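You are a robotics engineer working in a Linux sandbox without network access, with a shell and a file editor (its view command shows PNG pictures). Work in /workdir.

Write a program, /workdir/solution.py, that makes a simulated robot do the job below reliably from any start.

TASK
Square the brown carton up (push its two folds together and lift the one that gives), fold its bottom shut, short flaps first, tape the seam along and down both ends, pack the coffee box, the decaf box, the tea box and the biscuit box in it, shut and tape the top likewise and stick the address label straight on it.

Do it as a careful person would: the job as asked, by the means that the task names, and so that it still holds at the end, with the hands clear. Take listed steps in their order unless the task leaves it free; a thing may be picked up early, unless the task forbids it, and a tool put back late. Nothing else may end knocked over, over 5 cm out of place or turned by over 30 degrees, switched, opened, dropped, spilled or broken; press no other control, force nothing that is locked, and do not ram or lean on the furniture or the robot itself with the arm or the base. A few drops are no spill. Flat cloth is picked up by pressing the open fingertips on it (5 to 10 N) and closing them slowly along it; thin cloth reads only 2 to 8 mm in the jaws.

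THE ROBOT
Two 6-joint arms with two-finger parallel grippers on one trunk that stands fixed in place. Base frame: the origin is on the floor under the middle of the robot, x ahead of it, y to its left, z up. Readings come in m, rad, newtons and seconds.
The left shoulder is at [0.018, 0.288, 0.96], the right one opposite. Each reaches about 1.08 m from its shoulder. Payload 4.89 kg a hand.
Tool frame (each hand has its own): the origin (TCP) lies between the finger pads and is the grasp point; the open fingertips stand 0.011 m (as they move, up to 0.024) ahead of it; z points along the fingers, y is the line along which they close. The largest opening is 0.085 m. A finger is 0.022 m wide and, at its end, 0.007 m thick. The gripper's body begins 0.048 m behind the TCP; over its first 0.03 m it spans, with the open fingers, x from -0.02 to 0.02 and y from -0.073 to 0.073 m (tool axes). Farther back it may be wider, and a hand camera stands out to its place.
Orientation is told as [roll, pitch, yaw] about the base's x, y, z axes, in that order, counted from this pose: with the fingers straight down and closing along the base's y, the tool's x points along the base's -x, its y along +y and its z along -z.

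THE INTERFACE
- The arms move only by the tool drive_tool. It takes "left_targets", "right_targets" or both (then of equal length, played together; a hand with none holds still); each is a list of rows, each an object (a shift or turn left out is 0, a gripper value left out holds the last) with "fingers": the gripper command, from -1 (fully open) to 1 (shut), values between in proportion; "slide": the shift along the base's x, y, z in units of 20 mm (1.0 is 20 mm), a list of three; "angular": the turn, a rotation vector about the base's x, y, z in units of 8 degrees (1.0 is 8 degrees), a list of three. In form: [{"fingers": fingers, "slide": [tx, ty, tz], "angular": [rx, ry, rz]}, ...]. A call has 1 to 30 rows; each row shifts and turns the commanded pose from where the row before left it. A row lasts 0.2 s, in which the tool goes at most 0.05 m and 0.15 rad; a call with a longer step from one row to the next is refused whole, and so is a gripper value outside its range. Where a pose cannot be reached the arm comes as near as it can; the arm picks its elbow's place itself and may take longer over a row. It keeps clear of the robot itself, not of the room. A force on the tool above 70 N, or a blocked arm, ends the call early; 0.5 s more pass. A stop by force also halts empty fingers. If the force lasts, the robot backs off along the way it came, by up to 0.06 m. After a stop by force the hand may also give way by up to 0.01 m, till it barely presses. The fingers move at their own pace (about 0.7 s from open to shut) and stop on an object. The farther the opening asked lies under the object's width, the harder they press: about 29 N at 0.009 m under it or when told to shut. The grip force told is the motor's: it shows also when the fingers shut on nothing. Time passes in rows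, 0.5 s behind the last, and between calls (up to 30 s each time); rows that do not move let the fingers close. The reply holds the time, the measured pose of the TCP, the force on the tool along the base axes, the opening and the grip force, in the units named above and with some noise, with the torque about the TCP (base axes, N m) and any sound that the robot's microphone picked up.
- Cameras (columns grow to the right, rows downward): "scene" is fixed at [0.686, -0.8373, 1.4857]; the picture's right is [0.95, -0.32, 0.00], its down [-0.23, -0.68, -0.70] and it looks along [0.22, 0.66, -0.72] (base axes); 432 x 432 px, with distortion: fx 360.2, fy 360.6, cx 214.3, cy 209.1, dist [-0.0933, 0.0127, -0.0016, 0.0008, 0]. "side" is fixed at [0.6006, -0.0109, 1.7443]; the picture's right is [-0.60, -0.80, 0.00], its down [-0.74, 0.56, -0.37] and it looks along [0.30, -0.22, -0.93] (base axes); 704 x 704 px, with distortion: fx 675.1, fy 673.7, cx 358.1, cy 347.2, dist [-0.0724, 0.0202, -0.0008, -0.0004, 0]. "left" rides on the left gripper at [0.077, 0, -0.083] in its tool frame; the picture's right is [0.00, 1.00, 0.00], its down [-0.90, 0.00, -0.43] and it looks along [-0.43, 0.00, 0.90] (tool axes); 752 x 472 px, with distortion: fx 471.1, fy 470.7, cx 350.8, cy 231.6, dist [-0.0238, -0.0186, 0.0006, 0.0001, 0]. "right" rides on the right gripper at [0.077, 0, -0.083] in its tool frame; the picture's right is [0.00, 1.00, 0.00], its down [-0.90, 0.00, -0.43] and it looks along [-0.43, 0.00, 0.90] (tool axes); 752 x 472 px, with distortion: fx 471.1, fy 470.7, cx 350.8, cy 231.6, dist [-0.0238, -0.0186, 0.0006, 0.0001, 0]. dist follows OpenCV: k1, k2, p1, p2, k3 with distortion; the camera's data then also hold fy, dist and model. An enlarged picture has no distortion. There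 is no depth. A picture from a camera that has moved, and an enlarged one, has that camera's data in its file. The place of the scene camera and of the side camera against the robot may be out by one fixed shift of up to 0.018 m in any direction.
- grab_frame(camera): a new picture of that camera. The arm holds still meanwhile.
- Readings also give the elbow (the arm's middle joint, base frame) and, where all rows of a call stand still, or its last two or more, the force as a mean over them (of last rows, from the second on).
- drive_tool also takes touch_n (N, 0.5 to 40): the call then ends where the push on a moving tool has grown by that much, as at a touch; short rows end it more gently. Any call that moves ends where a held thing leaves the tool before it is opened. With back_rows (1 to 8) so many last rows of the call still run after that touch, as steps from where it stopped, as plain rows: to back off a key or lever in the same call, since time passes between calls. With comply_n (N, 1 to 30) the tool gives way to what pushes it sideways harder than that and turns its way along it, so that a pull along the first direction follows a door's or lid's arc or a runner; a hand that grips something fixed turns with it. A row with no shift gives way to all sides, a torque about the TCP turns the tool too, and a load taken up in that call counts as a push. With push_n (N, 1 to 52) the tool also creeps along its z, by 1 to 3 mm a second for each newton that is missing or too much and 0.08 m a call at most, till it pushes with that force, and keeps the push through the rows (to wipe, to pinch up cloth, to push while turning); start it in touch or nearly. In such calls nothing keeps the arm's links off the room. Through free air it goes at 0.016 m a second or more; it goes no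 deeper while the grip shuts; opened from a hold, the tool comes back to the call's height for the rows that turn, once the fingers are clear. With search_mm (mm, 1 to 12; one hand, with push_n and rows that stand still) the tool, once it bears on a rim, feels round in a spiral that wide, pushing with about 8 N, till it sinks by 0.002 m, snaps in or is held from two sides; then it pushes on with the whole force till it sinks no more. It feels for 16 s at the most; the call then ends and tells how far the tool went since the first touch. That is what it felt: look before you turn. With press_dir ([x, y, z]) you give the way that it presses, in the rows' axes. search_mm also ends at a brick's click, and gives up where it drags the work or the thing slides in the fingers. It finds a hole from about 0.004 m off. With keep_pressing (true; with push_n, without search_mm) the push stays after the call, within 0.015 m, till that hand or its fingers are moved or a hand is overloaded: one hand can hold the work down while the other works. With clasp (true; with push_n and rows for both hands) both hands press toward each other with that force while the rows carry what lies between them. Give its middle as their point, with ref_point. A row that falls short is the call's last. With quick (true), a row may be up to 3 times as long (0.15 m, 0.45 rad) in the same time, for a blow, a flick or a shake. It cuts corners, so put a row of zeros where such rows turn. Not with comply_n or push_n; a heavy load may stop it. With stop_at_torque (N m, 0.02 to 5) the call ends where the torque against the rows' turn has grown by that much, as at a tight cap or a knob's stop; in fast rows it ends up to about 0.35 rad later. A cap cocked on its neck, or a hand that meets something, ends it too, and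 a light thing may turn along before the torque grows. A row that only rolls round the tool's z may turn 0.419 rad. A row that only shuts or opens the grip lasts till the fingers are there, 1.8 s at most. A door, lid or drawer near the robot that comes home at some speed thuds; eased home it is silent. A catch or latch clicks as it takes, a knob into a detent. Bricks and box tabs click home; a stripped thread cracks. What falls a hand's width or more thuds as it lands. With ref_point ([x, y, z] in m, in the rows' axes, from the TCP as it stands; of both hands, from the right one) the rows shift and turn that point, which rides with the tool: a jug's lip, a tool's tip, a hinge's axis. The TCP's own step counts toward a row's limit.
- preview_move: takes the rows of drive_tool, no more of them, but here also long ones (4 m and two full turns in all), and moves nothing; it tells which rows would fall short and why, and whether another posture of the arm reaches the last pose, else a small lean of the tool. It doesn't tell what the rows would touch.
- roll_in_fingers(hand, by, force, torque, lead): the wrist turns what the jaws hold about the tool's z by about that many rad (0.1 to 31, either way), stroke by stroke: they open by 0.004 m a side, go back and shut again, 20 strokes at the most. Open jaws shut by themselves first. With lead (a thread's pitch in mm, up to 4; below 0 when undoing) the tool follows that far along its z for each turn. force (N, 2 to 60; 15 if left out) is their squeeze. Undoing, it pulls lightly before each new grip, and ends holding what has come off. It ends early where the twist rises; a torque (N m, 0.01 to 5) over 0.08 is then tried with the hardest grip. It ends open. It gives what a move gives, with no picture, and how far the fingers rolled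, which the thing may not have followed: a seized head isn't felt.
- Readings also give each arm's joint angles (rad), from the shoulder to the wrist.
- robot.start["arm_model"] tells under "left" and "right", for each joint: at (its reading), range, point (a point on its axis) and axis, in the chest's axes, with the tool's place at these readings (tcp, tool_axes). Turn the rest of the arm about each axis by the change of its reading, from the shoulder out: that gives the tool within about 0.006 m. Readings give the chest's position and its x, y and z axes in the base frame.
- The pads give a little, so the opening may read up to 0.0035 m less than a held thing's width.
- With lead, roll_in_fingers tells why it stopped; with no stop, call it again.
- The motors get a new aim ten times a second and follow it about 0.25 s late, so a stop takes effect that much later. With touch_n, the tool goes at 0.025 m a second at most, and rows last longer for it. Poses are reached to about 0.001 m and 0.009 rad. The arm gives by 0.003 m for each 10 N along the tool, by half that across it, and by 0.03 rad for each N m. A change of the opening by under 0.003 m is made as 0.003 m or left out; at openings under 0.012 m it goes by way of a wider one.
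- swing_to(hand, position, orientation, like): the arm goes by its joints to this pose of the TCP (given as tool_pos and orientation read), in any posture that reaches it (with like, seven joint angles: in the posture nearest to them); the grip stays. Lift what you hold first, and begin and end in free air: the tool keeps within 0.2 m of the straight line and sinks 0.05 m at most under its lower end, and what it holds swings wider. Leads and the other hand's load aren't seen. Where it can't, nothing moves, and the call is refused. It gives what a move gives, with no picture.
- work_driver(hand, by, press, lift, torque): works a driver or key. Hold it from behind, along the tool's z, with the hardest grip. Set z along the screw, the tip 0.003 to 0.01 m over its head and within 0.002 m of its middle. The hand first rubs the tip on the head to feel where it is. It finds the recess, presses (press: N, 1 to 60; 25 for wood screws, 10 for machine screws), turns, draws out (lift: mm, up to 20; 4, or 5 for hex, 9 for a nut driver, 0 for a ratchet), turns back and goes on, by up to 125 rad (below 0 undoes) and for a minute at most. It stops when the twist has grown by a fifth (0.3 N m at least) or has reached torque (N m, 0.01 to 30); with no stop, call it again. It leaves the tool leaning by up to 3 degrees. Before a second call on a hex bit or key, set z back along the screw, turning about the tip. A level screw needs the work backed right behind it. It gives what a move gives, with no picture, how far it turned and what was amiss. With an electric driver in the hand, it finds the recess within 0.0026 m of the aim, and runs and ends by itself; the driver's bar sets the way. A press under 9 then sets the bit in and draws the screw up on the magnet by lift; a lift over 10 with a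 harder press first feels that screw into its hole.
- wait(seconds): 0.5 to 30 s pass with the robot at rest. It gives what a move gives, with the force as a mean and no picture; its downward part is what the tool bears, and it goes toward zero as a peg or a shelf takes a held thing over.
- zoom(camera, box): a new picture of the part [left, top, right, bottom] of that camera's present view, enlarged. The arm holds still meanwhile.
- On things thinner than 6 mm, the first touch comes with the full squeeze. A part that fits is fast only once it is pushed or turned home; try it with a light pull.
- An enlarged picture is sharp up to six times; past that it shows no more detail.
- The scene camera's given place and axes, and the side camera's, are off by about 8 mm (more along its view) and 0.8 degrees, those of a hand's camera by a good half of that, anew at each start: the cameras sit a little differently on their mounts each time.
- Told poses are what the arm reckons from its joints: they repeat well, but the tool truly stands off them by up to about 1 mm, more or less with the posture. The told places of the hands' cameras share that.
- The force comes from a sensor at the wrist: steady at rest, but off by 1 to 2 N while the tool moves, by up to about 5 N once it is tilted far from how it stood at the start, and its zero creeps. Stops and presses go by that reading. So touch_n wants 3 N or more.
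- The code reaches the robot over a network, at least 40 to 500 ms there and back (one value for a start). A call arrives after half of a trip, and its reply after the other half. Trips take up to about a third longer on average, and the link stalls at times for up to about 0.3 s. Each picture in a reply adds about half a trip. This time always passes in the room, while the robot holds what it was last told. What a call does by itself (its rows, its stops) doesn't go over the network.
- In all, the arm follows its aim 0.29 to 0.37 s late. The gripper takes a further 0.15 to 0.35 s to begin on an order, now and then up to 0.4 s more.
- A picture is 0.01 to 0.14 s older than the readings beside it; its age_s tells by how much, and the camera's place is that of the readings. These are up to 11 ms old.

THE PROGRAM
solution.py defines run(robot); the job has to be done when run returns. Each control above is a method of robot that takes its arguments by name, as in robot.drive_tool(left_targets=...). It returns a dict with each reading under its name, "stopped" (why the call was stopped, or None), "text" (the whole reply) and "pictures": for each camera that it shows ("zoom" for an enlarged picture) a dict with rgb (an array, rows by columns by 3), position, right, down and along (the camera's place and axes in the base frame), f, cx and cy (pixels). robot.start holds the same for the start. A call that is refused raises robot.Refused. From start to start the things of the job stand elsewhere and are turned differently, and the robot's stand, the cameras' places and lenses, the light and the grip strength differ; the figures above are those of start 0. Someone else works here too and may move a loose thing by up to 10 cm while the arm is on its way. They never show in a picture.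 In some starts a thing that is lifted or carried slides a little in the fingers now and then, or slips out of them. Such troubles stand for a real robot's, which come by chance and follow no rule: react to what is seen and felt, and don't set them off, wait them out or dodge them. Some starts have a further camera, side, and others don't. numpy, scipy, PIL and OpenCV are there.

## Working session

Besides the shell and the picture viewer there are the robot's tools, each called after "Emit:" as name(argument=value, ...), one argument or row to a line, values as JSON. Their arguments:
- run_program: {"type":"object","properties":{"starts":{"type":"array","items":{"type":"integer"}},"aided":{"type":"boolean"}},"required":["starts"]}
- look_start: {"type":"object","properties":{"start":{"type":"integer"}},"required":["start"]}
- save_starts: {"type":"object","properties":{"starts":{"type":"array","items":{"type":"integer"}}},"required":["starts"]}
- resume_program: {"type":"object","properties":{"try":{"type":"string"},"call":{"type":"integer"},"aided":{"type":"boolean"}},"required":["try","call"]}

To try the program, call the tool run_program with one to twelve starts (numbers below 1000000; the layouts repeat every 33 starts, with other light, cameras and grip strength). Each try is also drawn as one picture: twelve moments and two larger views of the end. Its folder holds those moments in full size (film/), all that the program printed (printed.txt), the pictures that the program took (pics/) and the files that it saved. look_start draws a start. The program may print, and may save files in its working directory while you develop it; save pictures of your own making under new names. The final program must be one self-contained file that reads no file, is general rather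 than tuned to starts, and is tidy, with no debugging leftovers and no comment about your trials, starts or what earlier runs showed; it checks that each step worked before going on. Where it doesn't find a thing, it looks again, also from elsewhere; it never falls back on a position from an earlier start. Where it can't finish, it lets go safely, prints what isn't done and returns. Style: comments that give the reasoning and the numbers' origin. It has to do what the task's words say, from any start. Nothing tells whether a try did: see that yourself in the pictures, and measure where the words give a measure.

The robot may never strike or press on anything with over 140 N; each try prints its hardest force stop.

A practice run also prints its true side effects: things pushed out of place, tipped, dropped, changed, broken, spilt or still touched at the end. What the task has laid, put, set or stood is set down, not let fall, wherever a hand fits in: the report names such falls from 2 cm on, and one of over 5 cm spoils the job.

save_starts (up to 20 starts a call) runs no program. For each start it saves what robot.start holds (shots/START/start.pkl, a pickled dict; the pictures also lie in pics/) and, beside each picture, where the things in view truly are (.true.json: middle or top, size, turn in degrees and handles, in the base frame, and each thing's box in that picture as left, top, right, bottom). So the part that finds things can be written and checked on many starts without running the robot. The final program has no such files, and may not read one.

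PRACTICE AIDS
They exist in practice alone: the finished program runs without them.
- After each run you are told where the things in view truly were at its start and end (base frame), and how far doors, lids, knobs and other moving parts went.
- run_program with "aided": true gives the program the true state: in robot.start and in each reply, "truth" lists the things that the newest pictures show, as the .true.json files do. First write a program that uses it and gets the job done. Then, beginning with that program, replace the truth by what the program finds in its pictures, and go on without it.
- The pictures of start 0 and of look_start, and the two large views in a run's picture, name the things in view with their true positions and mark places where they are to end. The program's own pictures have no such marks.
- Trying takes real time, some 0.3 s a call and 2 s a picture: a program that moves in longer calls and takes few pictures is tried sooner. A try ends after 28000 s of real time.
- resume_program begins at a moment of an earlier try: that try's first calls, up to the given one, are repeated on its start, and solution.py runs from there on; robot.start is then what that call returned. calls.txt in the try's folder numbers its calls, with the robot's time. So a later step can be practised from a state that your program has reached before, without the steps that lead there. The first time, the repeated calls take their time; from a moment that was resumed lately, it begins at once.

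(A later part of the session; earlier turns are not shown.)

```bash
cd /workdir; cat dev/build.py dev/hook.py dev/sum dev/l dev/e_thr.py; ls runs | tail -20
```

```text
"""build.py final | dev [--eyes] [--from RUN STEP] [--last K] [--exp file]"""
import sys,glob,re,base64,pickle,py_compile
a=sys.argv[1:]
src=''.join(open(f).read() for f in sorted(glob.glob('/workdir/src/[a-z]_*.py')))
if a[0]=='dev':
    D=dict(truth='--eyes' not in a,call=0,state='',first=0,last=int(a[a.index('--last')+1]) if '--last' in a else 99)
    if '--from' in a:
        r,k=a[a.index('--from')+1:][:2]; d=glob.glob(f'/workdir/runs/{r}*')[0]
        D['call']=int(re.search(rf'=== step {k} .* at call (\d+)',open(d+'/log.txt').read()).group(1)); D['first']=int(k)
        D['state']=base64.b64encode(open(f'{d}/state_{k}.pkl','rb').read()).decode()
        print('resume',d,'call',D['call'])
    if '--pic' in a:
        r,k=a[a.index('--pic')+1:][:2]; d=glob.glob(f'/workdir/runs/{r}*')[0]; T=pickle.load(open(d+'/truths.pkl','rb'))
        D['call']=int(k); D['state']=base64.b64encode(T[int(k)]['job']).decode(); D['first']=int(a[a.index('--first')+1]) if '--first' in a else 0
        print('resume',d,'call',k)
    L=pickle.load(open('/workdir/dev/lay2.pkl','rb')); L={i:dict(edge=float(l['edge']),left=float(l['left']),right=float(l['right']),flat=[float(x) for x in l['flat']]) for i,l in L.items()}
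    src+=open('/workdir/dev/hook.py').read()+f'\nDEV={D!r}\nLAYOUTS={L!r}\n'
    if '--exp' in a: src+=open(a[a.index('--exp')+1]).read()
open('/workdir/solution.py','w').write(src); py_compile.compile('/workdir/solution.py',doraise=True)


# ================================================================ DEVELOPMENT HOOK
import pickle, base64, traceback, time as _time
np.set_printoptions(precision=3, suppress=True, linewidth=200)
def log(*a):
    with open('log.txt', 'a') as f: f.write(' '.join(map(str, a)) + '\n')
def _mm(v): return '[' + ' '.join(f'{x*1000:.0f}' for x in v) + ']'
def _pl(p): return 'None' if p is None else f'({p.origin[0]:.3f} {p.origin[1]:.3f} {p.yaw:.1f})'
Place.__repr__ = _pl
import sys as _sys, types as _types
_m = _sys.modules['sol'] = _types.ModuleType('sol')
for _c in [v for v in list(globals().values()) if isinstance(v, type) and v.__module__ == __name__]:
    _c.__module__ = 'sol'; setattr(_m, _c.__name__, _c)
class Spy:
    def __init__(s, r, n0):
        s.r, s.n, s.start, s.Refused, s.job, s.truths = r, n0, r.start, r.Refused, None, {}
        s.truth = {t['name']: t for t in r.start.get('truth', [])}
    def __getattr__(s, name):
        def call(**kw):
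            out = getattr(s.r, name)(**kw); s.n += 1
            st = [f for f in traceback.extract_stack()[:-1] if f.name not in ('run', '_send', 'follow', 'go', 'shift', 'call', '<module>', 'snap', 'picture', 'dev_steps', '<listcomp>', 'f', 'work', 'attempt', '<lambda>') and f.filename.endswith('solution.py')]
            where = '>'.join(f.name[:10] for f in st[-2:]) + (f':{st[-1].lineno}' if st else '')
            if out.get('pictures'):
                s.truth = {t['name']: t for t in out.get('truth', [])}
                s.truths[s.n] = dict(truth=s.truth, where=where, job=state(s.job), cam=kw.get('camera'))
                pickle.dump(s.truths, open('truths.pkl', 'wb'))
                log(f'[{s.n}] PIC {kw.get("camera")} {where}')
            elif name == 'drive_tool':
                o = f'[{s.n}] t{out["t"]:.0f} {where}'
                for h in HANDS:
                    if f'{h}_targets' in kw or h in s.job.arms.pressing:
                        p = np.array(out[f'{h}_tool_pos']); aim = s.job.arms.aim[h].p + 0.02 * sum((np.array(r['slide']) for r in kw.get(f'{h}_targets', [])), np.zeros(3))
                        o += f' {h[0].upper()}{_mm(p)}e{_mm(p - aim)}F[' + ' '.join(f'{x:.0f}' for x in out[f'{h}_wrist_force']) + f']w{out[h + "_gripper_width"]*1000:.1f}'
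                extra = [l[:160 if 'reach' in l else 60].replace('the force on the tool changed by as much as was asked', 'TOUCH') for l in out['text'].split('\n') if not l.startswith(('t:', 'left_', 'right_', 'chest', 'stops so far', 'truth', 'left joints', 'right joints'))]
                extra = ['TOUCH' if 'force on the tool changed' in l else l for l in extra]
                log(o + (' >> ' + '; '.join(extra) if extra else ''))
            return out
        return call
def state(job):
    return pickle.dumps(dict(job={k: v for k, v in vars(job).items() if k not in ('arms', 'eyes')}, arms={k: v for k, v in vars(job.arms).items() if k not in ('robot', 'reply')},
                             eyes={k: v for k, v in vars(job.eyes).items() if k not in ('robot',)}))
def angles(T):
    return ' '.join(''.join(w[0] if w != 'back' else 'k' for w in n.split()[2:]) + f"={t['now']:.0f}" for n, t in sorted(T.items()) if 'now' in t)
def true_place(name, T):
    if name == 'flat':
        c = T.get('brown carton')
        return c and Place((*c['centre'][:2], 0.74), c['yaw'] + 90).shifted(y=-0.075)
    if name == 'gun':
        c = T.get('red tape gun')
        return c and Place((*c['centre'][:2], 0.74), c['yaw']).shifted(-0.0855, -0.017)
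    c = T.get('address label' if name == 'label' else name + ' box')
    return c and Place((*c['centre'][:2], 0.74), c['yaw'] + (90 if name == 'label' else 0))
def true_carton(T, guess):
    c = T.get('brown carton')
    if not c: return None
    a = [t['now'] if 'back' not in n else 180 - t['now'] for n, t in T.items() if n.endswith('wall') and 'now' in t]
    a = a[0] if a else 90
    yaw = guess.yaw + wrap(c['yaw'] + 90 - guess.yaw, 180)
    P = Place((*c['centre'][:2], 0.74), yaw); z = c['centre'][2] - 0.74
    if z < 0.01 or z > 0.14: return P.shifted(y=-0.075 * cos(a))
    return P.shifted((1 if z > 0.09 else -1) * (0.075 * sin(a) + 0.0017), -0.075 * cos(a))
def _err(p, t, period=180): return 'None' if p is None else '?' if t is None else 'err %.0f,%.0f,%.1f' % (*(p.origin - t.origin)[:2] * 1000, wrap(p.yaw - t.yaw, period))
_Eyes = Eyes
class LogEyes(_Eyes):
    def picture(s, *a):
        p = _Eyes.picture(s, *a); p.truth = dict(s.robot.truth); return p
    def _T(s, pics): return {k: v for p in pics for k, v in p.truth.items()}
    def calibrate(s, p):
        n = _Eyes.calibrate(s, p); log('   calibrate', n, {h: (_mm(m[:3]), np.degrees(m[3:]).round(2)) for h, m in s.mounts.items()}); return n
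    def bench(s, p):
        b = _Eyes.bench(s, p); log('   bench', b and (b.place, b.low, b.high)); return b
    def find(s, name, pics, area):
        p = _Eyes.find(s, name, pics, area); log('   find', name, p, _err(p, true_place(name, s._T(pics))), np.round(s.last, 2)); return p
    def carton(s, pics, guess, shapes):
        T = s._T(pics); r = _Eyes.carton(s, pics, guess, shapes); t = true_carton(T, guess)
        log('   carton', guess, '->', r and f'{r[0]} {r[1][0]} {np.round(r[1][1:])} {_err(r[0], t)}', np.round(s.last, 2), angles(T)); return r
    def taped(s, pics, place, top):
        r = _Eyes.taped(s, pics, place, top); log('   taped', r, np.round(s.last, 2)); return r
    def label(s, pic, guess, parts):
        r = _Eyes.label(s, pic, guess, parts); t = pic.truth.get('address label')
        log('   label', r and (_mm(guess.local(r.origin)), round(r.yaw - guess.yaw, 1)), round(s.last, 2), 'true', t and (_mm(guess.local(t['centre'])), round(wrap(t['yaw'] - guess.yaw, 180), 1))); return r
_print = print
def print(*a):
    _print(*a); tb = _sys.exc_info()[2]
    log('!!!', *a, '>'.join(f'{f.name}:{f.lineno}' for f in traceback.extract_tb(tb)[2:]) if tb else '')
def dev_steps(job, spy, first, last):
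    import os
    def wrapped(k, name, step):
        def f():
            if not os.path.exists(f'state_{k}.pkl'):
                log(f'=== step {k} {name} at call {spy.n} cpu {_time.process_time():.0f} real {_time.time() - spy.t0:.0f}'); open(f'state_{k}.pkl', 'wb').write(state(job))
            step()
            if k == last: log(f'=== step {k + 1} END at call {spy.n}'); open(f'state_{k + 1}.pkl', 'wb').write(state(job))
        return name, f
    spy.t0 = _time.time(); steps = [wrapped(k, *st) for k, st in enumerate(job.steps())][first:last + 1]
    job.__class__.steps = lambda s: steps
    job.work(); log(f'=== finished at call {spy.n} real {_time.time() - spy.t0:.0f}')
def run(robot):
    global Eyes
    Eyes = LogEyes
    spy = Spy(robot, DEV['call']); spy.job = job = Job(spy)
    if DEV['state']:
        st = pickle.loads(base64.b64decode(DEV['state']))
        vars(job).update(st['job']); vars(job.arms).update(st['arms']); vars(job.eyes).update(st['eyes'])
    try:
        if 'experiment' in globals(): experiment(job, spy)
        else: dev_steps(job, spy, DEV['first'], DEV['last'])
    except Exception:
        log(traceback.format_exc()[-900:])
#!/bin/bash
# short account of the last N runs
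for d in $(ls -d /workdir/runs/*/ | tail -${1:-1}); do echo "## $(basename $d)"; grep -E "^!!!|finished|taped|  label |Error|Traceback|thud|force limit|stopped in row.*(blocked|force on the tool is|above)" $d/log.txt | sed -E 's/ [LR]\[[^>]*>>/ >>/' | cut -c1-${W:-170} | head -${H:-25}; done
#!/bin/bash
d=$(ls -dt /workdir/runs/*/ | head -1); echo $d; cut -c1-${W:-210} $d/log.txt | tail -${1:-40}
def experiment(job, spy):
    self = job; arms = self.arms
    self.take_gun(); self.hold_seam()
    top = self.shape.middle + HALF_SHUT
    def roller(y, z, trail=14):
        nose, side = vec(0, -sin(trail), -cos(trail)), vec(0, -cos(trail), sin(trail))
        gun = np.c_[nose, side, np.cross(nose, side)]
        return self.carton.pose(Pose(vec(0, y, top + z + ROLLER_RADIUS) - gun @ (GUN_ROLLER - GUN_GRIP), gun @ DOWN, 0.0))
    self.travel(RIGHT, roller(-0.1, 0.05), step=0.03, turn=5)
    arms.go(RIGHT, roller(-0.1, 0.01), step=0.01, settle=True); zero = arms.force(RIGHT); z = -0.002; y = -0.1
    for f in (7, 10, 13, 17, 22):
        z -= arms.bear(RIGHT, roller(y, z), -Z, f, zero); y += 0.02
        arms.go(RIGHT, roller(y, z), step=0.006)
    arms.go(RIGHT, roller(y - 0.05, 0.1), step=0.02)
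    self.put_gun_back(); arms.shift(LEFT, Z * 0.05); arms.pressing.clear()
    self.taped()
026_start10
027_start10
028_start10
029_start10
030_start10
031_start10
032_start10
033_start10
034_start10
035_start10
036_start10
037_start10
038_start4
039_start4
040_start4
041_start10
041_start51
041_start62
041_start73
042_start73
```

```bash
cd /workdir; grep -n "take_gun\|lay_tape\|put_gun\|hold_seam\|taped\|!!!\|===" runs/041_start73/log.txt | cut -c1-200 | head -150
```

```text
1:=== step 0 find the things at call 0 cpu 0 real 0
28:=== step 1 square the carton at call 17 cpu 6 real 57
38:!!! Could not square the carton: the right hand has lost what it carried. square:1195>bring_flat:1116>clear:1059>move_box:1021>park_box:1028>travel:853>follow:306>_send:399
101:=== step 2 stand it on its top flaps at call 82 cpu 10 real 258
118:=== step 3 shut and tape the bottom at call 96 cpu 11 real 297
156:[132] PIC right take_gun>look:877
158:[133] t366 take_gun>travel:853 R[764 -676 833]e[18 -8 -149]F[0 1 0]w50.5
159:[134] t369 seal>take_gun:1352 R[764 -676 773]e[1 0 -60]F[1 0 1]w50.5
160:[135] t371 take_gun>grip:329 R[764 -676 773]e[1 0 0]F[0 -0 1]w22.0
161:[136] t373 seal>take_gun:1359 R[764 -676 842]e[0 -0 70]F[0 -0 -4]w22.0
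162:[137] t375 hold_seam>travel:853 L[650 -83 1017]e[78 -44 -161]F[-1 -2 -0]w64.5
163:[138] t378 seal>hold_seam:1330 L[650 -83 941]e[0 0 -75]F[-1 -2 8]w65.3
164:[139] t380 hold_seam>bear:346 L[650 -84 938]e[0 -0 2]F[-1 -3 16]w65.3
165:[140] t382 hold_seam>bear:346 L[650 -84 938]e[0 -0 8]F[-2 -3 21]w66.0
166:[141] t389 lay_tape>travel:853 L[650 -84 938]e[1 -0 11]F[-1 -3 21]w66.0 R[793 -523 926]e[29 153 83]F[1 -0 -5]w22.0
167:[142] t395 lay_tape>travel:853 L[650 -84 938]e[0 -0 11]F[-1 -3 21]w66.0 R[737 -327 1066]e[-56 197 141]F[1 -3 -8]w22.0
168:[143] t397 lay_tape>drive:1393 L[650 -84 938]e[0 -0 11]F[-1 -3 21]w66.0 R[724 -294 1066]e[-12 32 0]F[0 -3 -8]w22.0
172:[147] t405 lay_tape>drive:1393 L[650 -84 938]e[0 -0 11]F[-0 -3 21]w66.0 R[695 -215 1116]e[-20 55 51]F[0 -2 -7]w22.0
175:[150] t410 lay_tape>drive:1393 L[650 -84 938]e[0 -0 11]F[-0 -3 21]w66.0 R[676 -167 1114]e[-16 41 3]F[-0 -3 0]w22.0
176:[151] t412 seal>lay_tape:1414 L[649 -83 962]e[-1 0 35]F[-2 -2 -1]w63.3 R[677 -167 1115]e[0 -0 3]F[-0 -2 -5]w22.0 >> stopped in row 4 (left hand): the held thing left the tool; 
177:[152] t413 lay_tape>_press_aga:362 R[677 -167 1114]e[-0 -0 -0]F[1 -3 1]w22.0
178:[153] t414 seal>lay_tape:1414 L[650 -84 966]e[0 -1 5]F[-1 -1 -1]w63.3 R[677 -167 1114]e[-0 -0 3]F[1 -3 1]w22.0
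179:[154] t417 lay_tape>travel:853 L[668 -82 955]e[18 1 -12]F[-0 -1 1]w0.0 R[676 -167 1115]e[-0 -0 3]F[1 -3 -6]w22.0 >> stopped in row 8 (left hand): the held thing left the tool; 
181:[156] t422 lay_tape>travel:853 L[728 -63 980]e[60 20 25]F[-1 -0 -0]w0.0 R[677 -166 1114]e[-0 0 3]F[0 -3 1]w22.0
182:[157] t425 lay_tape>bear:346 L[728 -62 940]e[0 0 -40]F[-3 0 22]w0.0 R[676 -166 1114]e[-0 1 3]F[1 -3 1]w22.0
183:[158] t426 lay_tape>drive:1393 L[728 -62 940]e[0 0 9]F[-3 0 22]w0.0 R[676 -166 1114]e[-0 1 3]F[1 -3 1]w22.0
185:[160] t431 lay_tape>drive:1393 L[729 -62 940]e[1 0 9]F[-2 0 22]w0.0 R[648 -92 1114]e[-29 75 3]F[0 -4 -0]w22.0
187:[162] t435 lay_tape>drive:1393 L[729 -62 940]e[1 0 9]F[-2 0 22]w0.0 R[621 -17 1115]e[-28 75 3]F[1 -4 -1]w22.0
189:[164] t444 lay_tape>drive:1393 L[729 -62 940]e[1 0 9]F[-2 1 22]w0.0 R[573 113 1001]e[-48 129 -111]F[1 -3 -8]w22.0
193:[168] t451 lay_tape>drive:1393 L[729 -62 939]e[1 1 9]F[-1 0 22]w0.0 R[577 101 962]e[-1 1 -42]F[-1 1 -8]w22.0
194:[169] t458 lay_tape>drive:1393 L[729 -62 939]e[1 1 9]F[-2 1 22]w0.0 R[669 -147 1182]e[91 -246 220]F[0 -2 -9]w22.0
195:[170] t459 lay_tape>drive:1393 L[729 -62 939]e[1 1 9]F[-1 1 22]w0.0 R[674 -161 1184]e[5 -14 -0]F[0 -2 -9]w22.0
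196:[171] t461 seal>lay_tape:1429 L[728 -63 970]e[-0 -0 39]F[-0 -1 -1]w0.0
197:[172] t468 put_gun_ba>travel:853 R[766 -484 940]e[91 -324 -245]F[1 -1 -4]w22.0
198:[173] t474 put_gun_ba>travel:853 R[763 -675 841]e[-2 -192 -100]F[-1 0 -4]w22.0
201:[176] t480 seal>put_gun_ba:1368 R[763 -676 886]e[0 -0 71]F[-0 1 1]w49.5
203:[178] PIC left taped>look:877
205:[180] PIC right taped>look:877
207:   taped False [ 0.12  0.11  0.13  0.21  0.1   0.05  0.03  0.   -0.04 -0.06 -0.07  0.    0.01  0.  ]
208:!!! Could not shut and tape the bottom: the tape does not run from end to end. <lambda>:1556>seal:1446
219:[190] PIC right take_gun>look:877
221:[191] t519 take_gun>travel:853 R[756 -697 834]e[9 -29 -148]F[-1 0 1]w50.5
222:[192] t522 seal>take_gun:1352 R[756 -697 773]e[-0 0 -59]F[-0 1 1]w50.5
223:[193] t524 take_gun>grip:329 R[756 -697 774]e[-0 0 1]F[-2 1 1]w22.0
224:[194] t526 seal>take_gun:1359 R[755 -697 843]e[-1 0 71]F[-0 0 -4]w22.0
225:[195] t528 hold_seam>travel:853 L[652 -82 1017]e[67 -54 -161]F[-1 -1 -1]w64.0
226:[196] t531 seal>hold_seam:1330 L[653 -83 941]e[0 -0 -75]F[-1 -2 8]w65.3
227:[197] t533 hold_seam>bear:346 L[652 -83 938]e[0 0 2]F[-1 -2 16]w65.5
228:[198] t535 hold_seam>bear:346 L[653 -83 938]e[0 -0 8]F[-2 -1 20]w66.5
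229:[199] t542 lay_tape>travel:853 L[653 -83 938]e[0 0 11]F[-1 -1 20]w66.5 R[791 -530 928]e[35 167 86]F[2 -2 -6]w22.0
230:[200] t548 lay_tape>travel:853 L[653 -83 938]e[0 0 11]F[-1 -1 21]w66.5 R[736 -327 1066]e[-56 204 139]F[1 -3 -9]w22.0
231:[201] t550 lay_tape>drive:1393 L[653 -83 938]e[0 0 11]F[-2 -1 20]w66.5 R[724 -293 1066]e[-13 33 1]F[1 -2 -8]w22.0
237:!!! Could not shut and tape the bottom: the right hand finds nothing to press on. <lambda>:1556>seal:1443>lay_tape:1402>press:1398>bear:352
241:[210] t573 put_gun_ba>travel:853 R[768 -520 948]e[59 -270 -238]F[1 0 -5]w22.0
242:[211] t579 put_gun_ba>travel:853 R[763 -676 842]e[-6 -157 -106]F[-1 0 -0]w22.5
245:[214] t585 let_go>put_gun_ba:1368 R[763 -675 872]e[0 1 71]F[0 0 1]w50.5
254:[222] PIC right take_gun>look:877
256:[223] t609 take_gun>travel:853 R[763 -677 834]e[16 -9 -147]F[-0 0 1]w50.5
257:[224] t612 seal>take_gun:1352 R[762 -676 773]e[0 0 -59]F[1 0 1]w50.5
258:[225] t614 take_gun>grip:329 R[762 -676 774]e[0 0 1]F[0 0 2]w22.0
259:[226] t616 seal>take_gun:1359 R[762 -676 844]e[0 1 71]F[-0 0 -3]w22.0
260:[227] t619 hold_seam>travel:853 L[649 -72 1017]e[62 -44 -161]F[-1 -1 -1]w64.5
261:[228] t622 seal>hold_seam:1330 L[649 -72 940]e[1 1 -76]F[-2 -0 8]w64.8
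262:[229] t624 hold_seam>bear:346 L[649 -72 938]e[1 1 1]F[-2 1 16]w66.0
263:[230] t626 hold_seam>bear:346 L[649 -72 938]e[0 1 8]F[-2 -1 21]w66.0
264:[231] t633 lay_tape>travel:853 L[649 -72 938]e[1 1 11]F[-1 -1 21]w66.0 R[792 -518 926]e[29 159 84]F[1 -1 -5]w22.0
265:[232] t639 lay_tape>travel:853 L[649 -72 938]e[1 1 11]F[-1 -1 21]w66.0 R[734 -315 1067]e[-58 203 142]F[1 -3 -8]w22.0
266:[233] t641 lay_tape>drive:1393 L[649 -72 938]e[1 1 11]F[-1 -1 21]w66.0 R[722 -283 1067]e[-13 33 1]F[0 -2 -8]w22.0
270:[237] t649 lay_tape>drive:1393 L[649 -72 938]e[1 1 11]F[-0 -1 21]w66.0 R[692 -203 1118]e[-22 56 52]F[1 -3 -8]w22.0
273:[240] t654 lay_tape>drive:1393 L[649 -72 938]e[1 1 11]F[-1 -1 21]w66.0 R[675 -156 1115]e[-16 41 4]F[1 -4 -1]w22.0
274:[241] t656 seal>lay_tape:1414 L[648 -71 964]e[-0 1 38]F[-2 -1 -0]w64.5 R[675 -156 1116]e[-1 -0 5]F[0 -3 -6]w22.0 >> stopped in row 4 (left hand): the held thing left the tool; 
275:[242] t657 lay_tape>_press_aga:362 R[676 -155 1115]e[0 1 -1]F[0 -3 4]w22.0
276:[243] t659 seal>lay_tape:1414 L[648 -73 967]e[0 -2 3]F[-2 -0 -1]w64.5 R[675 -155 1115]e[-1 0 4]F[0 -3 4]w22.0
277:[244] t662 lay_tape>travel:853 L[664 -73 954]e[16 -0 -12]F[-1 -0 2]w0.0 R[676 -155 1114]e[-0 0 3]F[0 -2 -5]w22.0 >> stopped in row 8 (left hand): the held thing left the tool; 
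279:[246] t667 lay_tape>travel:853 L[727 -52 979]e[62 21 25]F[-2 -0 -1]w0.0 R[675 -155 1115]e[-0 0 4]F[1 -3 2]w22.0
280:[247] t670 lay_tape>bear:346 L[727 -51 939]e[0 0 -40]F[-4 1 21]w0.0 R[675 -155 1115]e[-1 0 4]F[2 -3 1]w22.0
281:[248] t671 lay_tape>drive:1393 L[727 -51 939]e[0 0 9]F[-3 1 20]w0.0 R[675 -155 1115]e[-1 0 4]F[2 -3 1]w22.0
283:[250] t676 lay_tape>drive:1393 L[728 -51 939]e[1 0 9]F[-3 2 20]w0.0 R[648 -81 1115]e[-28 74 4]F[1 -4 -0]w22.0
285:[252] t680 lay_tape>drive:1393 L[728 -51 940]e[1 0 9]F[-2 1 20]w0.0 R[620 -6 1114]e[-28 74 3]F[0 -4 1]w22.5
287:[254] t688 lay_tape>drive:1393 L[728 -51 940]e[1 0 9]F[-2 1 21]w0.0 R[572 124 1000]e[-48 130 -111]F[0 -3 -9]w22.0
291:[258] t696 lay_tape>drive:1393 L[728 -52 940]e[1 0 9]F[-2 1 21]w0.0 R[575 114 962]e[-0 1 -41]F[-1 1 -8]w22.0
292:[259] t703 lay_tape>drive:1393 L[728 -52 940]e[1 0 9]F[-2 2 21]w0.0 R[668 -134 1183]e[93 -247 221]F[0 -2 -8]w22.0
293:[260] t704 lay_tape>drive:1393 L[728 -52 940]e[1 0 9]F[-2 1 21]w0.0 R[673 -148 1184]e[6 -14 1]F[1 -2 -9]w22.0
294:[261] t706 seal>lay_tape:1429 L[727 -52 970]e[0 -0 40]F[-1 -0 -1]w0.0
295:[262] t713 put_gun_ba>travel:853 R[768 -479 939]e[95 -332 -245]F[1 0 -5]w22.0
296:[263] t718 put_gun_ba>travel:853 R[764 -676 842]e[-2 -198 -99]F[-1 0 -4]w22.0
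299:[266] t725 seal>put_gun_ba:1368 R[764 -676 874]e[-1 0 70]F[0 0 -0]w50.5
301:[268] PIC left taped>look:877
303:[270] PIC right taped>look:877
305:   taped False [ 0.05  0.09  0.06  0.   -0.   -0.02 -0.02 -0.04 -0.06 -0.06 -0.05 -0.   -0.   -0.  ]
306:!!! Could not shut and tape the bottom: the tape does not run from end to end. <lambda>:1556>seal:1446
317:[280] PIC right take_gun>look:877
319:[281] t764 take_gun>travel:853 R[769 -689 832]e[23 -22 -149]F[-0 0 1]w50.5
320:[282] t767 seal>take_gun:1352 R[770 -689 772]e[-1 -0 -60]F[-0 -0 1]w50.5
321:[283] t770 take_gun>grip:329 R[770 -689 772]e[-1 -0 0]F[1 -1 1]w22.0
322:[284] t772 seal>take_gun:1359 R[770 -689 842]e[-1 0 70]F[-0 -1 -4]w22.0
323:[285] t774 hold_seam>travel:853 L[651 -69 1016]e[67 -52 -162]F[-2 -0 -0]w64.5
324:[286] t778 seal>hold_seam:1330 L[652 -69 940]e[0 -0 -77]F[-2 -0 8]w64.8
325:[287] t779 hold_seam>bear:346 L[652 -69 938]e[0 0 1]F[-1 -2 16]w66.0
326:[288] t781 hold_seam>bear:346 L[652 -69 938]e[1 -0 8]F[-2 -1 22]w66.0
327:[289] t788 lay_tape>travel:853 L[652 -69 938]e[1 0 11]F[-2 -2 22]w66.0 R[799 -524 921]e[29 165 79]F[1 -1 -6]w22.0
328:[290] t790 lay_tape>travel:853 L[652 -68 941]e[1 0 14]F[-3 1 7]w64.0 R[808 -475 960]e[8 49 38]F[1 -1 -3]w0.0 >> stopped in row 7 (right hand): the held thing left the tool;
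329:!!! Could not shut and tape the bottom: the right hand has lost what it carried. <lambda>:1556>seal:1443>lay_tape:1400>travel:853>follow:306>_send:399
335:!!! Not done: shut and tape the bottom; lay it on its side; stand it upright; pack the boxes; shut and tape the top; stick the label on. 
336:=== finished at call 295 real 1073
```

```bash
cd /workdir; ls runs/041_start73 | head -30; sed -n 130,180p runs/041_start73/calls.txt | cut -c1-260; sed -n 166,201p runs/041_start73/log.txt | cut -c1-200
```

```text
calls.txt
film
film.png
log.txt
pics
printed.txt
solution.py
state_0.pkl
state_1.pkl
state_2.pkl
state_3.pkl
truths.pkl
130 358.9 s grab_frame
131 363.1 s drive_tool
132 363.3 s grab_frame
133 365.9 s drive_tool
134 369.4 s drive_tool
135 371.0 s drive_tool
136 372.9 s drive_tool
137 375.2 s drive_tool
138 378.4 s drive_tool
139 380.3 s drive_tool
140 381.9 s drive_tool
141 388.9 s drive_tool
142 394.7 s drive_tool
143 396.7 s drive_tool
144 398.9 s drive_tool
145 400.6 s drive_tool
146 402.2 s drive_tool
147 404.8 s drive_tool
148 406.7 s drive_tool
149 408.3 s drive_tool
150 410.3 s drive_tool
151 412.2 s drive_tool
152 413.2 s drive_tool
153 414.2 s drive_tool
154 417.0 s drive_tool
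155 418.1 s drive_tool
156 421.7 s drive_tool
157 425.0 s drive_tool
158 426.1 s drive_tool
159 427.8 s drive_tool
160 430.6 s drive_tool
161 432.2 s drive_tool
162 435.3 s drive_tool
163 436.9 s drive_tool
164 443.6 s drive_tool
165 445.4 s drive_tool
166 447.0 s drive_tool
167 448.6 s drive_tool
168 451.2 s drive_tool
169 458.1 s drive_tool
170 459.1 s drive_tool
171 460.6 s drive_tool
172 468.0 s drive_tool
173 473.6 s drive_tool
174 476.2 s drive_tool
175 477.9 s drive_tool
176 479.5 s drive_tool
177 485.0 s drive_tool
178 485.1 s grab_frame
179 489.1 s drive_tool
180 489.3 s grab_frame
[141] t389 lay_tape>travel:853 L[650 -84 938]e[1 -0 11]F[-1 -3 21]w66.0 R[793 -523 926]e[29 153 83]F[1 -0 -5]w22.0
[142] t395 lay_tape>travel:853 L[650 -84 938]e[0 -0 11]F[-1 -3 21]w66.0 R[737 -327 1066]e[-56 197 141]F[1 -3 -8]w22.0
[143] t397 lay_tape>drive:1393 L[650 -84 938]e[0 -0 11]F[-1 -3 21]w66.0 R[724 -294 1066]e[-12 32 0]F[0 -3 -8]w22.0
[144] t399 press>bear:346 L[650 -83 938]e[0 1 11]F[-2 -1 21]w66.5 R[717 -274 1066]e[-7 19 0]F[2 -7 -8]w22.0
[145] t401 press>bear:346 L[650 -83 938]e[0 1 11]F[-2 -1 21]w66.5 R[717 -273 1066]e[0 -1 1]F[2 -7 -8]w22.0
[146] t402 press>bear:346 L[650 -83 938]e[0 1 11]F[-2 -0 21]w66.5 R[716 -272 1066]e[1 -1 1]F[2 -8 -8]w22.0
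[147] t405 lay_tape>drive:1393 L[650 -84 938]e[0 -0 11]F[-0 -3 21]w66.0 R[695 -215 1116]e[-20 55 51]F[0 -2 -7]w22.0
[148] t407 press>bear:346 L[650 -84 938]e[0 -0 11]F[-1 -3 21]w66.0 R[692 -208 1116]e[-2 6 -0]F[0 -3 -6]w22.0
[149] t408 press>bear:346 L[650 -84 938]e[0 -0 11]F[-0 -3 21]w66.0 R[692 -208 1115]e[-0 -0 0]F[-0 -2 1]w22.0
[150] t410 lay_tape>drive:1393 L[650 -84 938]e[0 -0 11]F[-0 -3 21]w66.0 R[676 -167 1114]e[-16 41 3]F[-0 -3 0]w22.0
[151] t412 seal>lay_tape:1414 L[649 -83 962]e[-1 0 35]F[-2 -2 -1]w63.3 R[677 -167 1115]e[0 -0 3]F[-0 -2 -5]w22.0 >> stopped in row 4 (left hand): the held thing left the tool; 
[152] t413 lay_tape>_press_aga:362 R[677 -167 1114]e[-0 -0 -0]F[1 -3 1]w22.0
[153] t414 seal>lay_tape:1414 L[650 -84 966]e[0 -1 5]F[-1 -1 -1]w63.3 R[677 -167 1114]e[-0 -0 3]F[1 -3 1]w22.0
[154] t417 lay_tape>travel:853 L[668 -82 955]e[18 1 -12]F[-0 -1 1]w0.0 R[676 -167 1115]e[-0 -0 3]F[1 -3 -6]w22.0 >> stopped in row 8 (left hand): the held thing left the tool; 
[155] t418 travel>_press_aga:362 R[677 -166 1114]e[0 1 -0]F[1 -4 1]w22.0
[156] t422 lay_tape>travel:853 L[728 -63 980]e[60 20 25]F[-1 -0 -0]w0.0 R[677 -166 1114]e[-0 0 3]F[0 -3 1]w22.0
[157] t425 lay_tape>bear:346 L[728 -62 940]e[0 0 -40]F[-3 0 22]w0.0 R[676 -166 1114]e[-0 1 3]F[1 -3 1]w22.0
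[158] t426 lay_tape>drive:1393 L[728 -62 940]e[0 0 9]F[-3 0 22]w0.0 R[676 -166 1114]e[-0 1 3]F[1 -3 1]w22.0
[159] t428 press>bear:346 L[728 -62 940]e[0 0 9]F[-3 0 22]w0.0 R[676 -166 1114]e[-0 1 3]F[1 -3 1]w22.0
[160] t431 lay_tape>drive:1393 L[729 -62 940]e[1 0 9]F[-2 0 22]w0.0 R[648 -92 1114]e[-29 75 3]F[0 -4 -0]w22.0
[161] t432 press>bear:346 L[729 -62 940]e[1 0 9]F[-2 0 22]w0.0 R[648 -92 1114]e[-1 -0 3]F[0 -4 -0]w22.0
[162] t435 lay_tape>drive:1393 L[729 -62 940]e[1 0 9]F[-2 0 22]w0.0 R[621 -17 1115]e[-28 75 3]F[1 -4 -1]w22.0
[163] t437 press>bear:346 L[729 -62 940]e[1 0 9]F[-1 0 22]w0.0 R[621 -17 1115]e[-0 -0 3]F[1 -4 -1]w22.0
[164] t444 lay_tape>drive:1393 L[729 -62 940]e[1 0 9]F[-2 1 22]w0.0 R[573 113 1001]e[-48 129 -111]F[1 -3 -8]w22.0
[165] t445 press>bear:346 L[729 -62 940]e[1 0 9]F[-1 1 22]w0.0 R[576 104 1003]e[3 -9 1]F[0 -2 -9]w22.0
[166] t447 press>bear:346 L[729 -62 940]e[1 0 9]F[-1 1 22]w0.0 R[577 102 1003]e[0 -2 -1]F[-1 1 -8]w22.0
[167] t449 press>bear:346 L[729 -62 939]e[1 1 9]F[-1 0 22]w0.0 R[577 102 1003]e[-0 1 -0]F[-1 3 -8]w22.0
[168] t451 lay_tape>drive:1393 L[729 -62 939]e[1 1 9]F[-1 0 22]w0.0 R[577 101 962]e[-1 1 -42]F[-1 1 -8]w22.0
[169] t458 lay_tape>drive:1393 L[729 -62 939]e[1 1 9]F[-2 1 22]w0.0 R[669 -147 1182]e[91 -246 220]F[0 -2 -9]w22.0
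[170] t459 lay_tape>drive:1393 L[729 -62 939]e[1 1 9]F[-1 1 22]w0.0 R[674 -161 1184]e[5 -14 -0]F[0 -2 -9]w22.0
[171] t461 seal>lay_tape:1429 L[728 -63 970]e[-0 -0 39]F[-0 -1 -1]w0.0
[172] t468 put_gun_ba>travel:853 R[766 -484 940]e[91 -324 -245]F[1 -1 -4]w22.0
[173] t474 put_gun_ba>travel:853 R[763 -675 841]e[-2 -192 -100]F[-1 0 -4]w22.0
[174] t476 set_down>feel:334 R[763 -676 815]e[1 -0 -28]F[-1 1 -2]w22.0 >> TOUCH
[175] t478 set_down>grip:329 R[763 -676 816]e[0 -0 1]F[0 0 1]w49.5
[176] t480 seal>put_gun_ba:1368 R[763 -676 886]e[0 -0 71]F[-0 1 1]w49.5
```

```bash
cd /workdir; cat runs/042_start73/log.txt | cut -c1-200; ls runs/041_start73/film runs/041_start73/pics | head -80
```

```text
[133] t364 look>travel:853 R[747 -667 981]e[1 0 -0]F[0 0 1]w85.3
[134] PIC right take_gun>look:877
   find gun (0.730 -0.689 20.8) ? [1.46 0.97]
[135] t367 take_gun>travel:853 R[764 -676 832]e[0 -0 -0]F[-0 0 1]w50.5
[136] t371 experiment>take_gun:1352 R[764 -676 773]e[1 0 0]F[0 -0 1]w50.5
[137] t372 take_gun>grip:329 R[764 -676 772]e[1 -0 0]F[-1 0 4]w22.0
[138] t375 experiment>take_gun:1359 R[764 -676 842]e[0 -0 0]F[-0 1 -4]w22.0
[139] t377 hold_seam>travel:853 L[650 -84 1017]e[-0 -0 1]F[-1 -1 -1]w64.5
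[140] t381 experiment>hold_seam:1330 L[650 -84 941]e[0 -0 4]F[-2 1 10]w64.8
[141] t383 hold_seam>bear:346 L[650 -84 939]e[0 -0 9]F[-2 -1 17]w65.3
[142] t385 hold_seam>bear:346 L[650 -84 938]e[1 -0 12]F[-1 -1 22]w66.0
[143] t392 experiment>travel:853 L[650 -84 938]e[0 -0 12]F[-2 -2 21]w66.0 R[784 -476 987]e[0 -0 0]F[1 -0 -6]w22.0
[144] t398 experiment>travel:853 L[650 -84 938]e[0 -0 12]F[-2 -1 21]w66.0 R[709 -253 1178]e[0 -0 1]F[1 -3 -9]w22.0
[145] t400 experiment:1722 L[650 -84 938]e[0 -0 12]F[-2 -2 21]w66.0 R[709 -253 1138]e[0 -0 0]F[0 -3 -7]w22.0
[146] t402 experiment>bear:346 L[650 -84 938]e[0 -0 12]F[-2 -2 21]w66.0 R[709 -253 1126]e[-0 -0 0]F[0 -2 -7]w22.0
[147] t404 experiment>bear:346 L[650 -84 938]e[0 -0 12]F[-2 -2 21]w66.0 R[709 -253 1124]e[0 -1 1]F[-1 -2 -4]w22.0 >> heard: rip
[148] t405 experiment>bear:346 L[650 -84 938]e[0 -0 12]F[-1 -2 21]w66.0 R[708 -253 1124]e[-0 -1 3]F[0 -2 0]w22.0
[149] t407 experiment:1725 L[650 -84 938]e[0 -0 12]F[-2 -1 21]w66.0 R[702 -235 1124]e[0 -1 3]F[1 -3 1]w22.0 >> heard: rip
[150] t409 experiment>bear:346 L[650 -84 938]e[0 -0 12]F[-2 -1 20]w66.0 R[702 -235 1124]e[0 -1 3]F[1 -3 1]w22.0
[151] t410 experiment>bear:346 L[650 -84 938]e[0 -0 12]F[-2 -2 19]w65.5 R[702 -235 1124]e[0 -1 4]F[1 -3 1]w22.0
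[152] t412 experiment>bear:346 L[650 -84 938]e[0 -0 12]F[-2 -2 20]w65.5 R[702 -235 1124]e[0 -1 4]F[2 -2 3]w22.0
[153] t414 experiment:1725 L[650 -84 938]e[0 -0 12]F[-2 -2 19]w65.5 R[695 -215 1124]e[0 -0 4]F[0 -4 4]w22.0 >> heard: rip
[154] t415 experiment>bear:346 L[650 -84 938]e[0 -0 12]F[-1 -2 19]w65.5 R[695 -215 1124]e[0 0 4]F[-0 -3 4]w22.0
[155] t417 experiment:1725 L[650 -84 938]e[0 -0 12]F[-1 -2 19]w65.5 R[688 -197 1124]e[1 -1 4]F[-0 -4 4]w22.0 >> heard: rip
[156] t418 experiment>bear:346 L[650 -84 938]e[0 -0 12]F[-2 -2 20]w65.5 R[688 -197 1124]e[0 -1 4]F[1 -3 4]w22.0
[157] t420 experiment>bear:346 L[650 -84 938]e[0 -0 12]F[-2 -1 20]w65.5 R[688 -196 1124]e[0 -0 6]F[2 -3 8]w22.0
[158] t422 experiment:1725 L[650 -84 938]e[0 -0 12]F[-1 -2 19]w65.5 R[681 -179 1123]e[0 -1 6]F[0 -5 8]w22.0 >> heard: rip
[159] t423 experiment>bear:346 L[650 -84 938]e[0 -0 12]F[-1 -1 19]w65.5 R[681 -178 1123]e[-0 -1 6]F[1 -3 7]w22.0
[160] t425 experiment>bear:346 L[650 -84 938]e[0 -0 12]F[-0 -2 18]w65.5 R[681 -178 1123]e[-0 -1 9]F[-1 -4 13]w22.0
[161] t427 experiment:1725 L[650 -84 938]e[0 -0 12]F[-1 -2 19]w65.5 R[674 -160 1123]e[0 -1 9]F[1 -5 13]w22.0 >> heard: rip
[162] t429 experiment:1726 L[650 -84 938]e[0 -0 12]F[-2 -1 20]w66.0 R[693 -206 1229]e[1 -1 1]F[-0 -2 -9]w22.0 >> heard: snap
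[163] t437 put_gun_ba>travel:853 L[650 -84 938]e[0 0 12]F[-2 -1 20]w66.0 R[766 -504 961]e[1 -0 1]F[2 -1 -5]w22.0
[164] t442 put_gun_ba>travel:853 L[650 -84 938]e[0 0 12]F[-2 -2 19]w66.0 R[763 -675 844]e[1 0 1]F[-1 -1 -3]w22.0
[165] t447 set_down>feel:334 L[650 -83 940]e[0 0 13]F[-1 -0 2]w63.3 R[763 -676 772]e[1 -0 18]F[-0 -1 -1]w22.0 >> stopped in row 22 (right hand): the force on the tool change
[166] t448 feel>_press_aga:362 L[651 -83 938]e[1 0 12]F[-2 2 22]w66.0
[167] t451 set_down>grip:329 L[651 -84 938]e[1 0 12]F[-2 1 22]w66.0 R[763 -676 772]e[0 1 -0]F[0 0 1]w50.0
[168] t452 experiment>put_gun_ba:1368 L[651 -84 938]e[1 0 12]F[-2 1 22]w66.0 R[764 -675 842]e[0 1 -1]F[0 -0 0]w50.5
[169] t454 experiment:1727 L[650 -84 975]e[0 -0 -2]F[-1 -0 -1]w63.3 >> stopped in row 2 (left hand): the held thing left the tool; 
[170] t455 experiment:1727 L[649 -83 977]e[-0 0 0]F[-1 0 -1]w63.3
[171] t456 look>travel:853 L[590 2 1052]e[-0 -0 -0]F[-1 -1 -1]w85.3
[172] PIC left taped>look:877
[173] t461 look>travel:853 R[725 -360 1053]e[0 -0 1]F[-2 -2 -1]w85.3
[174] PIC right taped>look:877
   carton (0.682 -0.170 20.4) -> (0.683 -0.170 19.9) inverted [92. 90. 92. 92.] ? 0.77 
   taped False [ 0.15 -0.    0.01  0.01  0.02  0.02  0.02  0.02  0.01  0.    0.    0.    0.    0.01]
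runs/041_start73/film:
00_0s.png
01_47s.png
02_70s.png
03_110s.png
04_136s.png
05_195s.png
06_249s.png
07_347s.png
08_432s.png
09_606s.png
10_713s.png
11_807s.png

runs/041_start73/pics:
000_left.json
000_left.png
000_right.json
000_right.png
000_scene.json
000_scene.png
000_side.json
000_side.png
002_left.json
002_left.png
005_left.json
005_left.png
007_right.json
007_right.png
012_right.json
012_right.png
016_left.json
016_left.png
019_right.json
019_right.png
028_right.json
028_right.png
051_left.json
051_left.png
065_left.json
065_left.png
067_right.json
067_right.png
070_left.json
070_left.png
074_right.json
074_right.png
086_left.json
086_left.png
088_right.json
088_right.png
108_left.json
108_left.png
110_right.json
110_right.png
112_left.json
112_left.png
114_right.json
114_right.png
124_left.json
124_left.png
126_right.json
126_right.png
128_left.json
128_left.png
130_right.json
130_right.png
164_left.json
164_left.png
166_right.json
166_right.png
168_right.json
168_right.png
220_left.json
220_left.png
222_right.json
222_right.png
228_left.json
228_left.png
231_right.json
```

View /workdir/runs/041_start73/film/08_432s.png

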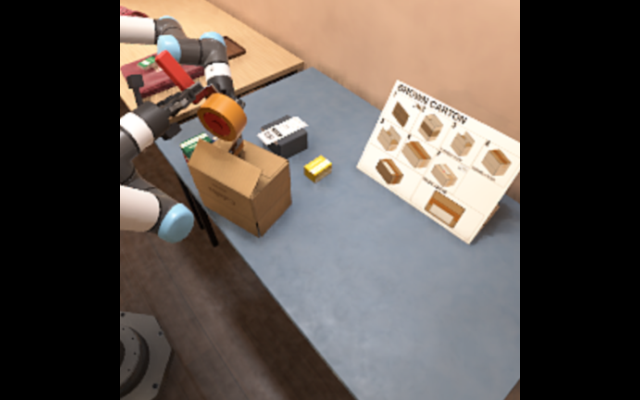

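```bash
cd /workdir; grep -n "lay_tape\|press>\|set_down>feel\|take_gun:1359" runs/041_start10/log.txt | sed -E 's/ L\[[^R]*R/ R/' | cut -c1-150 | head -50; grep -h "set_down>feel" runs/0{39,41}*/log.txt | cut -c1-100
```

```text
125:[104] t266 seal>take_gun:1359 R[748 -554 843]e[-0 -0 70]F[1 -1 -4]w22.0
130:[109] t281 lay_tape>travel:853 R[784 -422 991]e[36 132 148]F[0 -1 -4]w22.0
131:[110] t284 lay_tape>travel:853 R[690 -340 1067]e[-95 82 76]F[-1 -1 -6]w22.0
132:[111] t286 lay_tape>drive:1393 R[679 -306 1067]e[-12 33 1]F[-1 -1 -5]w22.0
133:[112] t288 press>bear:346 R[672 -286 1066]e[-8 21 0]F[-1 -4 -4]w22.0 >> heard: rip
134:[113] t289 press>bear:346 R[670 -283 1066]e[-2 2 1]F[1 -5 -5]w22.0
135:[114] t291 press>bear:346 R[670 -282 1067]e[-1 -0 2]F[1 -7 -4]w22.0
136:[115] t293 lay_tape>drive:1393 R[649 -224 1116]e[-21 56 51]F[-1 -2 -5]w22.0 >> heard: rip
137:[116] t295 press>bear:346 R[647 -218 1116]e[-4 6 0]F[-1 -1 -1]w22.0
138:[117] t296 press>bear:346 R[647 -217 1116]e[-2 0 1]F[-0 0 2]w22.0
139:[118] t298 lay_tape>drive:1393 R[632 -177 1115]e[-16 41 3]F[0 -1 3]w22.0 >> heard: rip
140:[119] t300 seal>lay_tape:1414 R[633 -176 1115]e[-1 -0 3]F[-0 -1 -3]w22.0 >> stopped in row 4 (left hand): the held thing left the tool; 
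141:[120] t301 lay_tape>_press_aga:362 R[633 -176 1115]e[-0 0 0]F[-2 -1 4]w22.0
142:[121] t302 seal>lay_tape:1414 R[633 -176 1115]e[-0 0 3]F[-2 -2 4]w22.0
143:[122] t307 lay_tape>travel:853 R[633 -176 1115]e[-0 -0 3]F[-0 -1 3]w22.0
144:[123] t310 lay_tape>bear:346 R[633 -176 1115]e[-1 0 3]F[1 -1 2]w22.0
145:[124] t311 lay_tape>drive:1393 R[633 -176 1115]e[-1 0 3]F[1 -1 2]w22.0
146:[125] t312 press>bear:346 R[633 -176 1115]e[-1 0 3]F[0 -1 2]w22.0
147:[126] t314 press>bear:346 R[633 -176 1115]e[-1 0 3]F[0 0 5]w22.0
148:[127] t316 press>bear:346 R[633 -176 1115]e[-0 -0 4]F[0 -0 2]w22.0
149:[128] t318 lay_tape>drive:1393 R[606 -101 1115]e[-27 76 2]F[-1 -2 3]w22.0 >> heard: rip, rip, rip
150:[129] t320 press>bear:346 R[606 -101 1115]e[-1 -0 2]F[-1 -1 4]w22.0
151:[130] t323 lay_tape>drive:1393 R[580 -25 1115]e[-27 76 2]F[-0 -1 4]w22.0 >> heard: rip, rip
152:[131] t324 press>bear:346 R[580 -25 1115]e[-0 0 2]F[-0 -2 4]w22.0
153:[132] t331 lay_tape>drive:1393 R[534 105 1002]e[-46 131 -111]F[-1 -1 -5]w22.0
154:[133] t332 press>bear:346 R[537 96 1004]e[3 -9 2]F[-1 -1 -6]w22.0
155:[134] t334 press>bear:346 R[538 94 1004]e[1 -2 -0]F[-3 4 -5]w22.0 >> heard: rip
156:[135] t336 lay_tape>drive:1393 R[539 94 964]e[0 2 -41]F[-2 4 -4]w22.0 >> heard: rip
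157:[136] t343 lay_tape>drive:1393 R[627 -155 1184]e[88 -247 220]F[-0 -0 -5]w22.0 >> heard: snap
158:[137] t344 lay_tape>drive:1393 R[631 -169 1184]e[5 -13 0]F[-0 -0 -5]w22.0
159:[138] t345 seal>lay_tape:1429 L[688 -76 971]e[0 0 40]F[0 0 0]w0.0
183:[158] t395 seal>take_gun:1359 R[778 -497 842]e[-0 0 70]F[1 -0 -6]w22.0
188:[163] t411 lay_tape>travel:853 R[766 -440 924]e[-12 56 81]F[1 -1 -5]w22.0
189:[164] t416 lay_tape>travel:853 R[696 -339 1065]e[-71 101 142]F[-1 -1 -5]w22.0
190:[165] t417 lay_tape>drive:1393 R[684 -307 1066]e[-12 32 0]F[-1 -1 -5]w22.0
191:[166] t419 press>bear:346 R[676 -285 1065]e[-7 21 -1]F[0 -4 -4]w22.0
192:[167] t421 press>bear:346 R[675 -283 1066]e[-1 2 0]F[1 -5 -5]w22.0 >> heard: rip
193:[168] t422 press>bear:346 R[674 -282 1066]e[-1 0 0]F[2 -8 -4]w22.0
194:[169] t424 press>bear:346 R[675 -282 1066]e[1 -3 1]F[1 -6 -5]w22.0
195:[170] t427 lay_tape>drive:1393 R[655 -225 1116]e[-20 56 51]F[-0 -1 -3]w22.0 >> heard: rip
196:[171] t429 press>bear:346 R[652 -219 1116]e[-2 6 -0]F[-0 -1 1]w22.0 >> heard: rip
197:[172] t430 press>bear:346 R[652 -219 1115]e[0 -0 1]F[-0 -1 2]w22.0
198:[173] t432 lay_tape>drive:1393 R[637 -178 1115]e[-15 41 1]F[-1 -2 3]w22.0 >> heard: rip
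199:[174] t434 seal>lay_tape:1414 R[638 -177 1115]e[1 0 1]F[-0 -2 -2]w22.0 >> stopped in row 4 (left hand): the held thing left the tool; 
200:[175] t435 lay_tape>_press_aga:362 R[636 -177 1115]e[-1 1 -0]F[-1 -2 2]w22.0
201:[176] t436 seal>lay_tape:1414 R[636 -177 1115]e[-1 1 1]F[-1 -2 1]w22.0
202:[177] t441 lay_tape>travel:853 R[636 -177 1115]e[-1 1 1]F[-1 -1 3]w22.0
203:[178] t444 lay_tape>bear:346 R[636 -177 1115]e[-1 1 1]F[-0 -1 2]w22.0
204:[179] t445 lay_tape>drive:1393 R[636 -177 1115]e[-1 1 1]F[0 -2 2]w22.0
205:[180] t446 press>bear:346 R[636 -177 1115]e[-1 1 1]F[0 -1 2]w22.0
[26] t77 set_down>feel:338 R[673 146 780]e[-0 0 19]F[0 -0 1]w55.2 >> stopped in row 16 (right hand):
[36] t98 set_down>feel:338 R[643 236 780]e[0 0 18]F[-0 -2 3]w55.2 >> stopped in row 16 (right hand):
[154] t423 set_down>feel:338 R[747 -621 773]e[-1 1 19]F[0 -1 -3]w22.1 >> stopped in row 21 (right ha
[188] t523 set_down>feel:338 L[660 -141 787]e[-1 -1 19]F[-0 0 0]w55.7 >> TOUCH
[200] t560 set_down>feel:338 L[683 -213 788]e[1 1 19]F[-1 1 2]w55.2 >> TOUCH
[212] t597 set_down>feel:338 R[661 -140 828]e[1 0 19]F[0 -0 2]w51.2 >> stopped in row 11 (right hand
[222] t621 set_down>feel:338 L[894 161 776]e[1 -0 18]F[-1 1 1]w46.8 >> TOUCH
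[234] t654 set_down>feel:338 L[682 -214 826]e[-0 -0 18]F[-0 1 2]w46.8 >> TOUCH
[318] t875 set_down>feel:338 R[747 -622 786]e[-1 0 31]F[0 -1 -3]w22.1 >> stopped in row 18 (right ha
[195] t493 set_down>feel:334 R[747 -555 772]e[-1 -1 -70]F[2 -0 -3]w22.0 >> stopped in row 22 (right 
[245] t612 set_down>feel:334 L[615 -157 787]e[-1 -2 -30]F[-0 0 1]w55.2 >> TOUCH
[260] t657 set_down>feel:334 R[639 -228 787]e[-0 0 -29]F[2 -1 1]w55.2 >> stopped in row 11 (right ha
[273] t698 set_down>feel:334 L[616 -155 830]e[-0 -0 -27]F[0 0 -0]w51.2 >> TOUCH
[286] t735 set_down>feel:334 L[640 -227 827]e[0 0 -29]F[1 -0 2]w46.4 >> TOUCH
[363] t945 set_down>feel:334 R[746 -555 773]e[-2 -1 -70]F[2 -0 -4]w22.0 >> stopped in row 21 (right 
[29] t79 set_down>feel:334 L[908 188 780]e[0 -0 -50]F[-0 0 0]w55.3 >> TOUCH
[41] t116 set_down>feel:334 R[860 -635 779]e[0 -1 -50]F[0 -0 0]w51.1 >> stopped in row 16 (right han
[61] t179 set_down>feel:334 R[743 -622 780]e[0 -0 -50]F[-0 0 1]w55.3 >> stopped in row 16 (right han
[42] t122 set_down>feel:334 L[658 90 822]e[-0 -0 -8]F[-0 0 -0]w55.3 >> TOUCH
[174] t476 set_down>feel:334 R[763 -676 815]e[1 -0 -28]F[-1 1 -2]w22.0 >> TOUCH
[212] t582 set_down>feel:334 R[763 -676 801]e[0 -0 -41]F[0 1 -2]w22.0 >> stopped in row 13 (right ha
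[264] t722 set_down>feel:334 R[765 -676 805]e[2 -1 -38]F[-0 0 -3]w22.0 >> stopped in row 12 (right h
```

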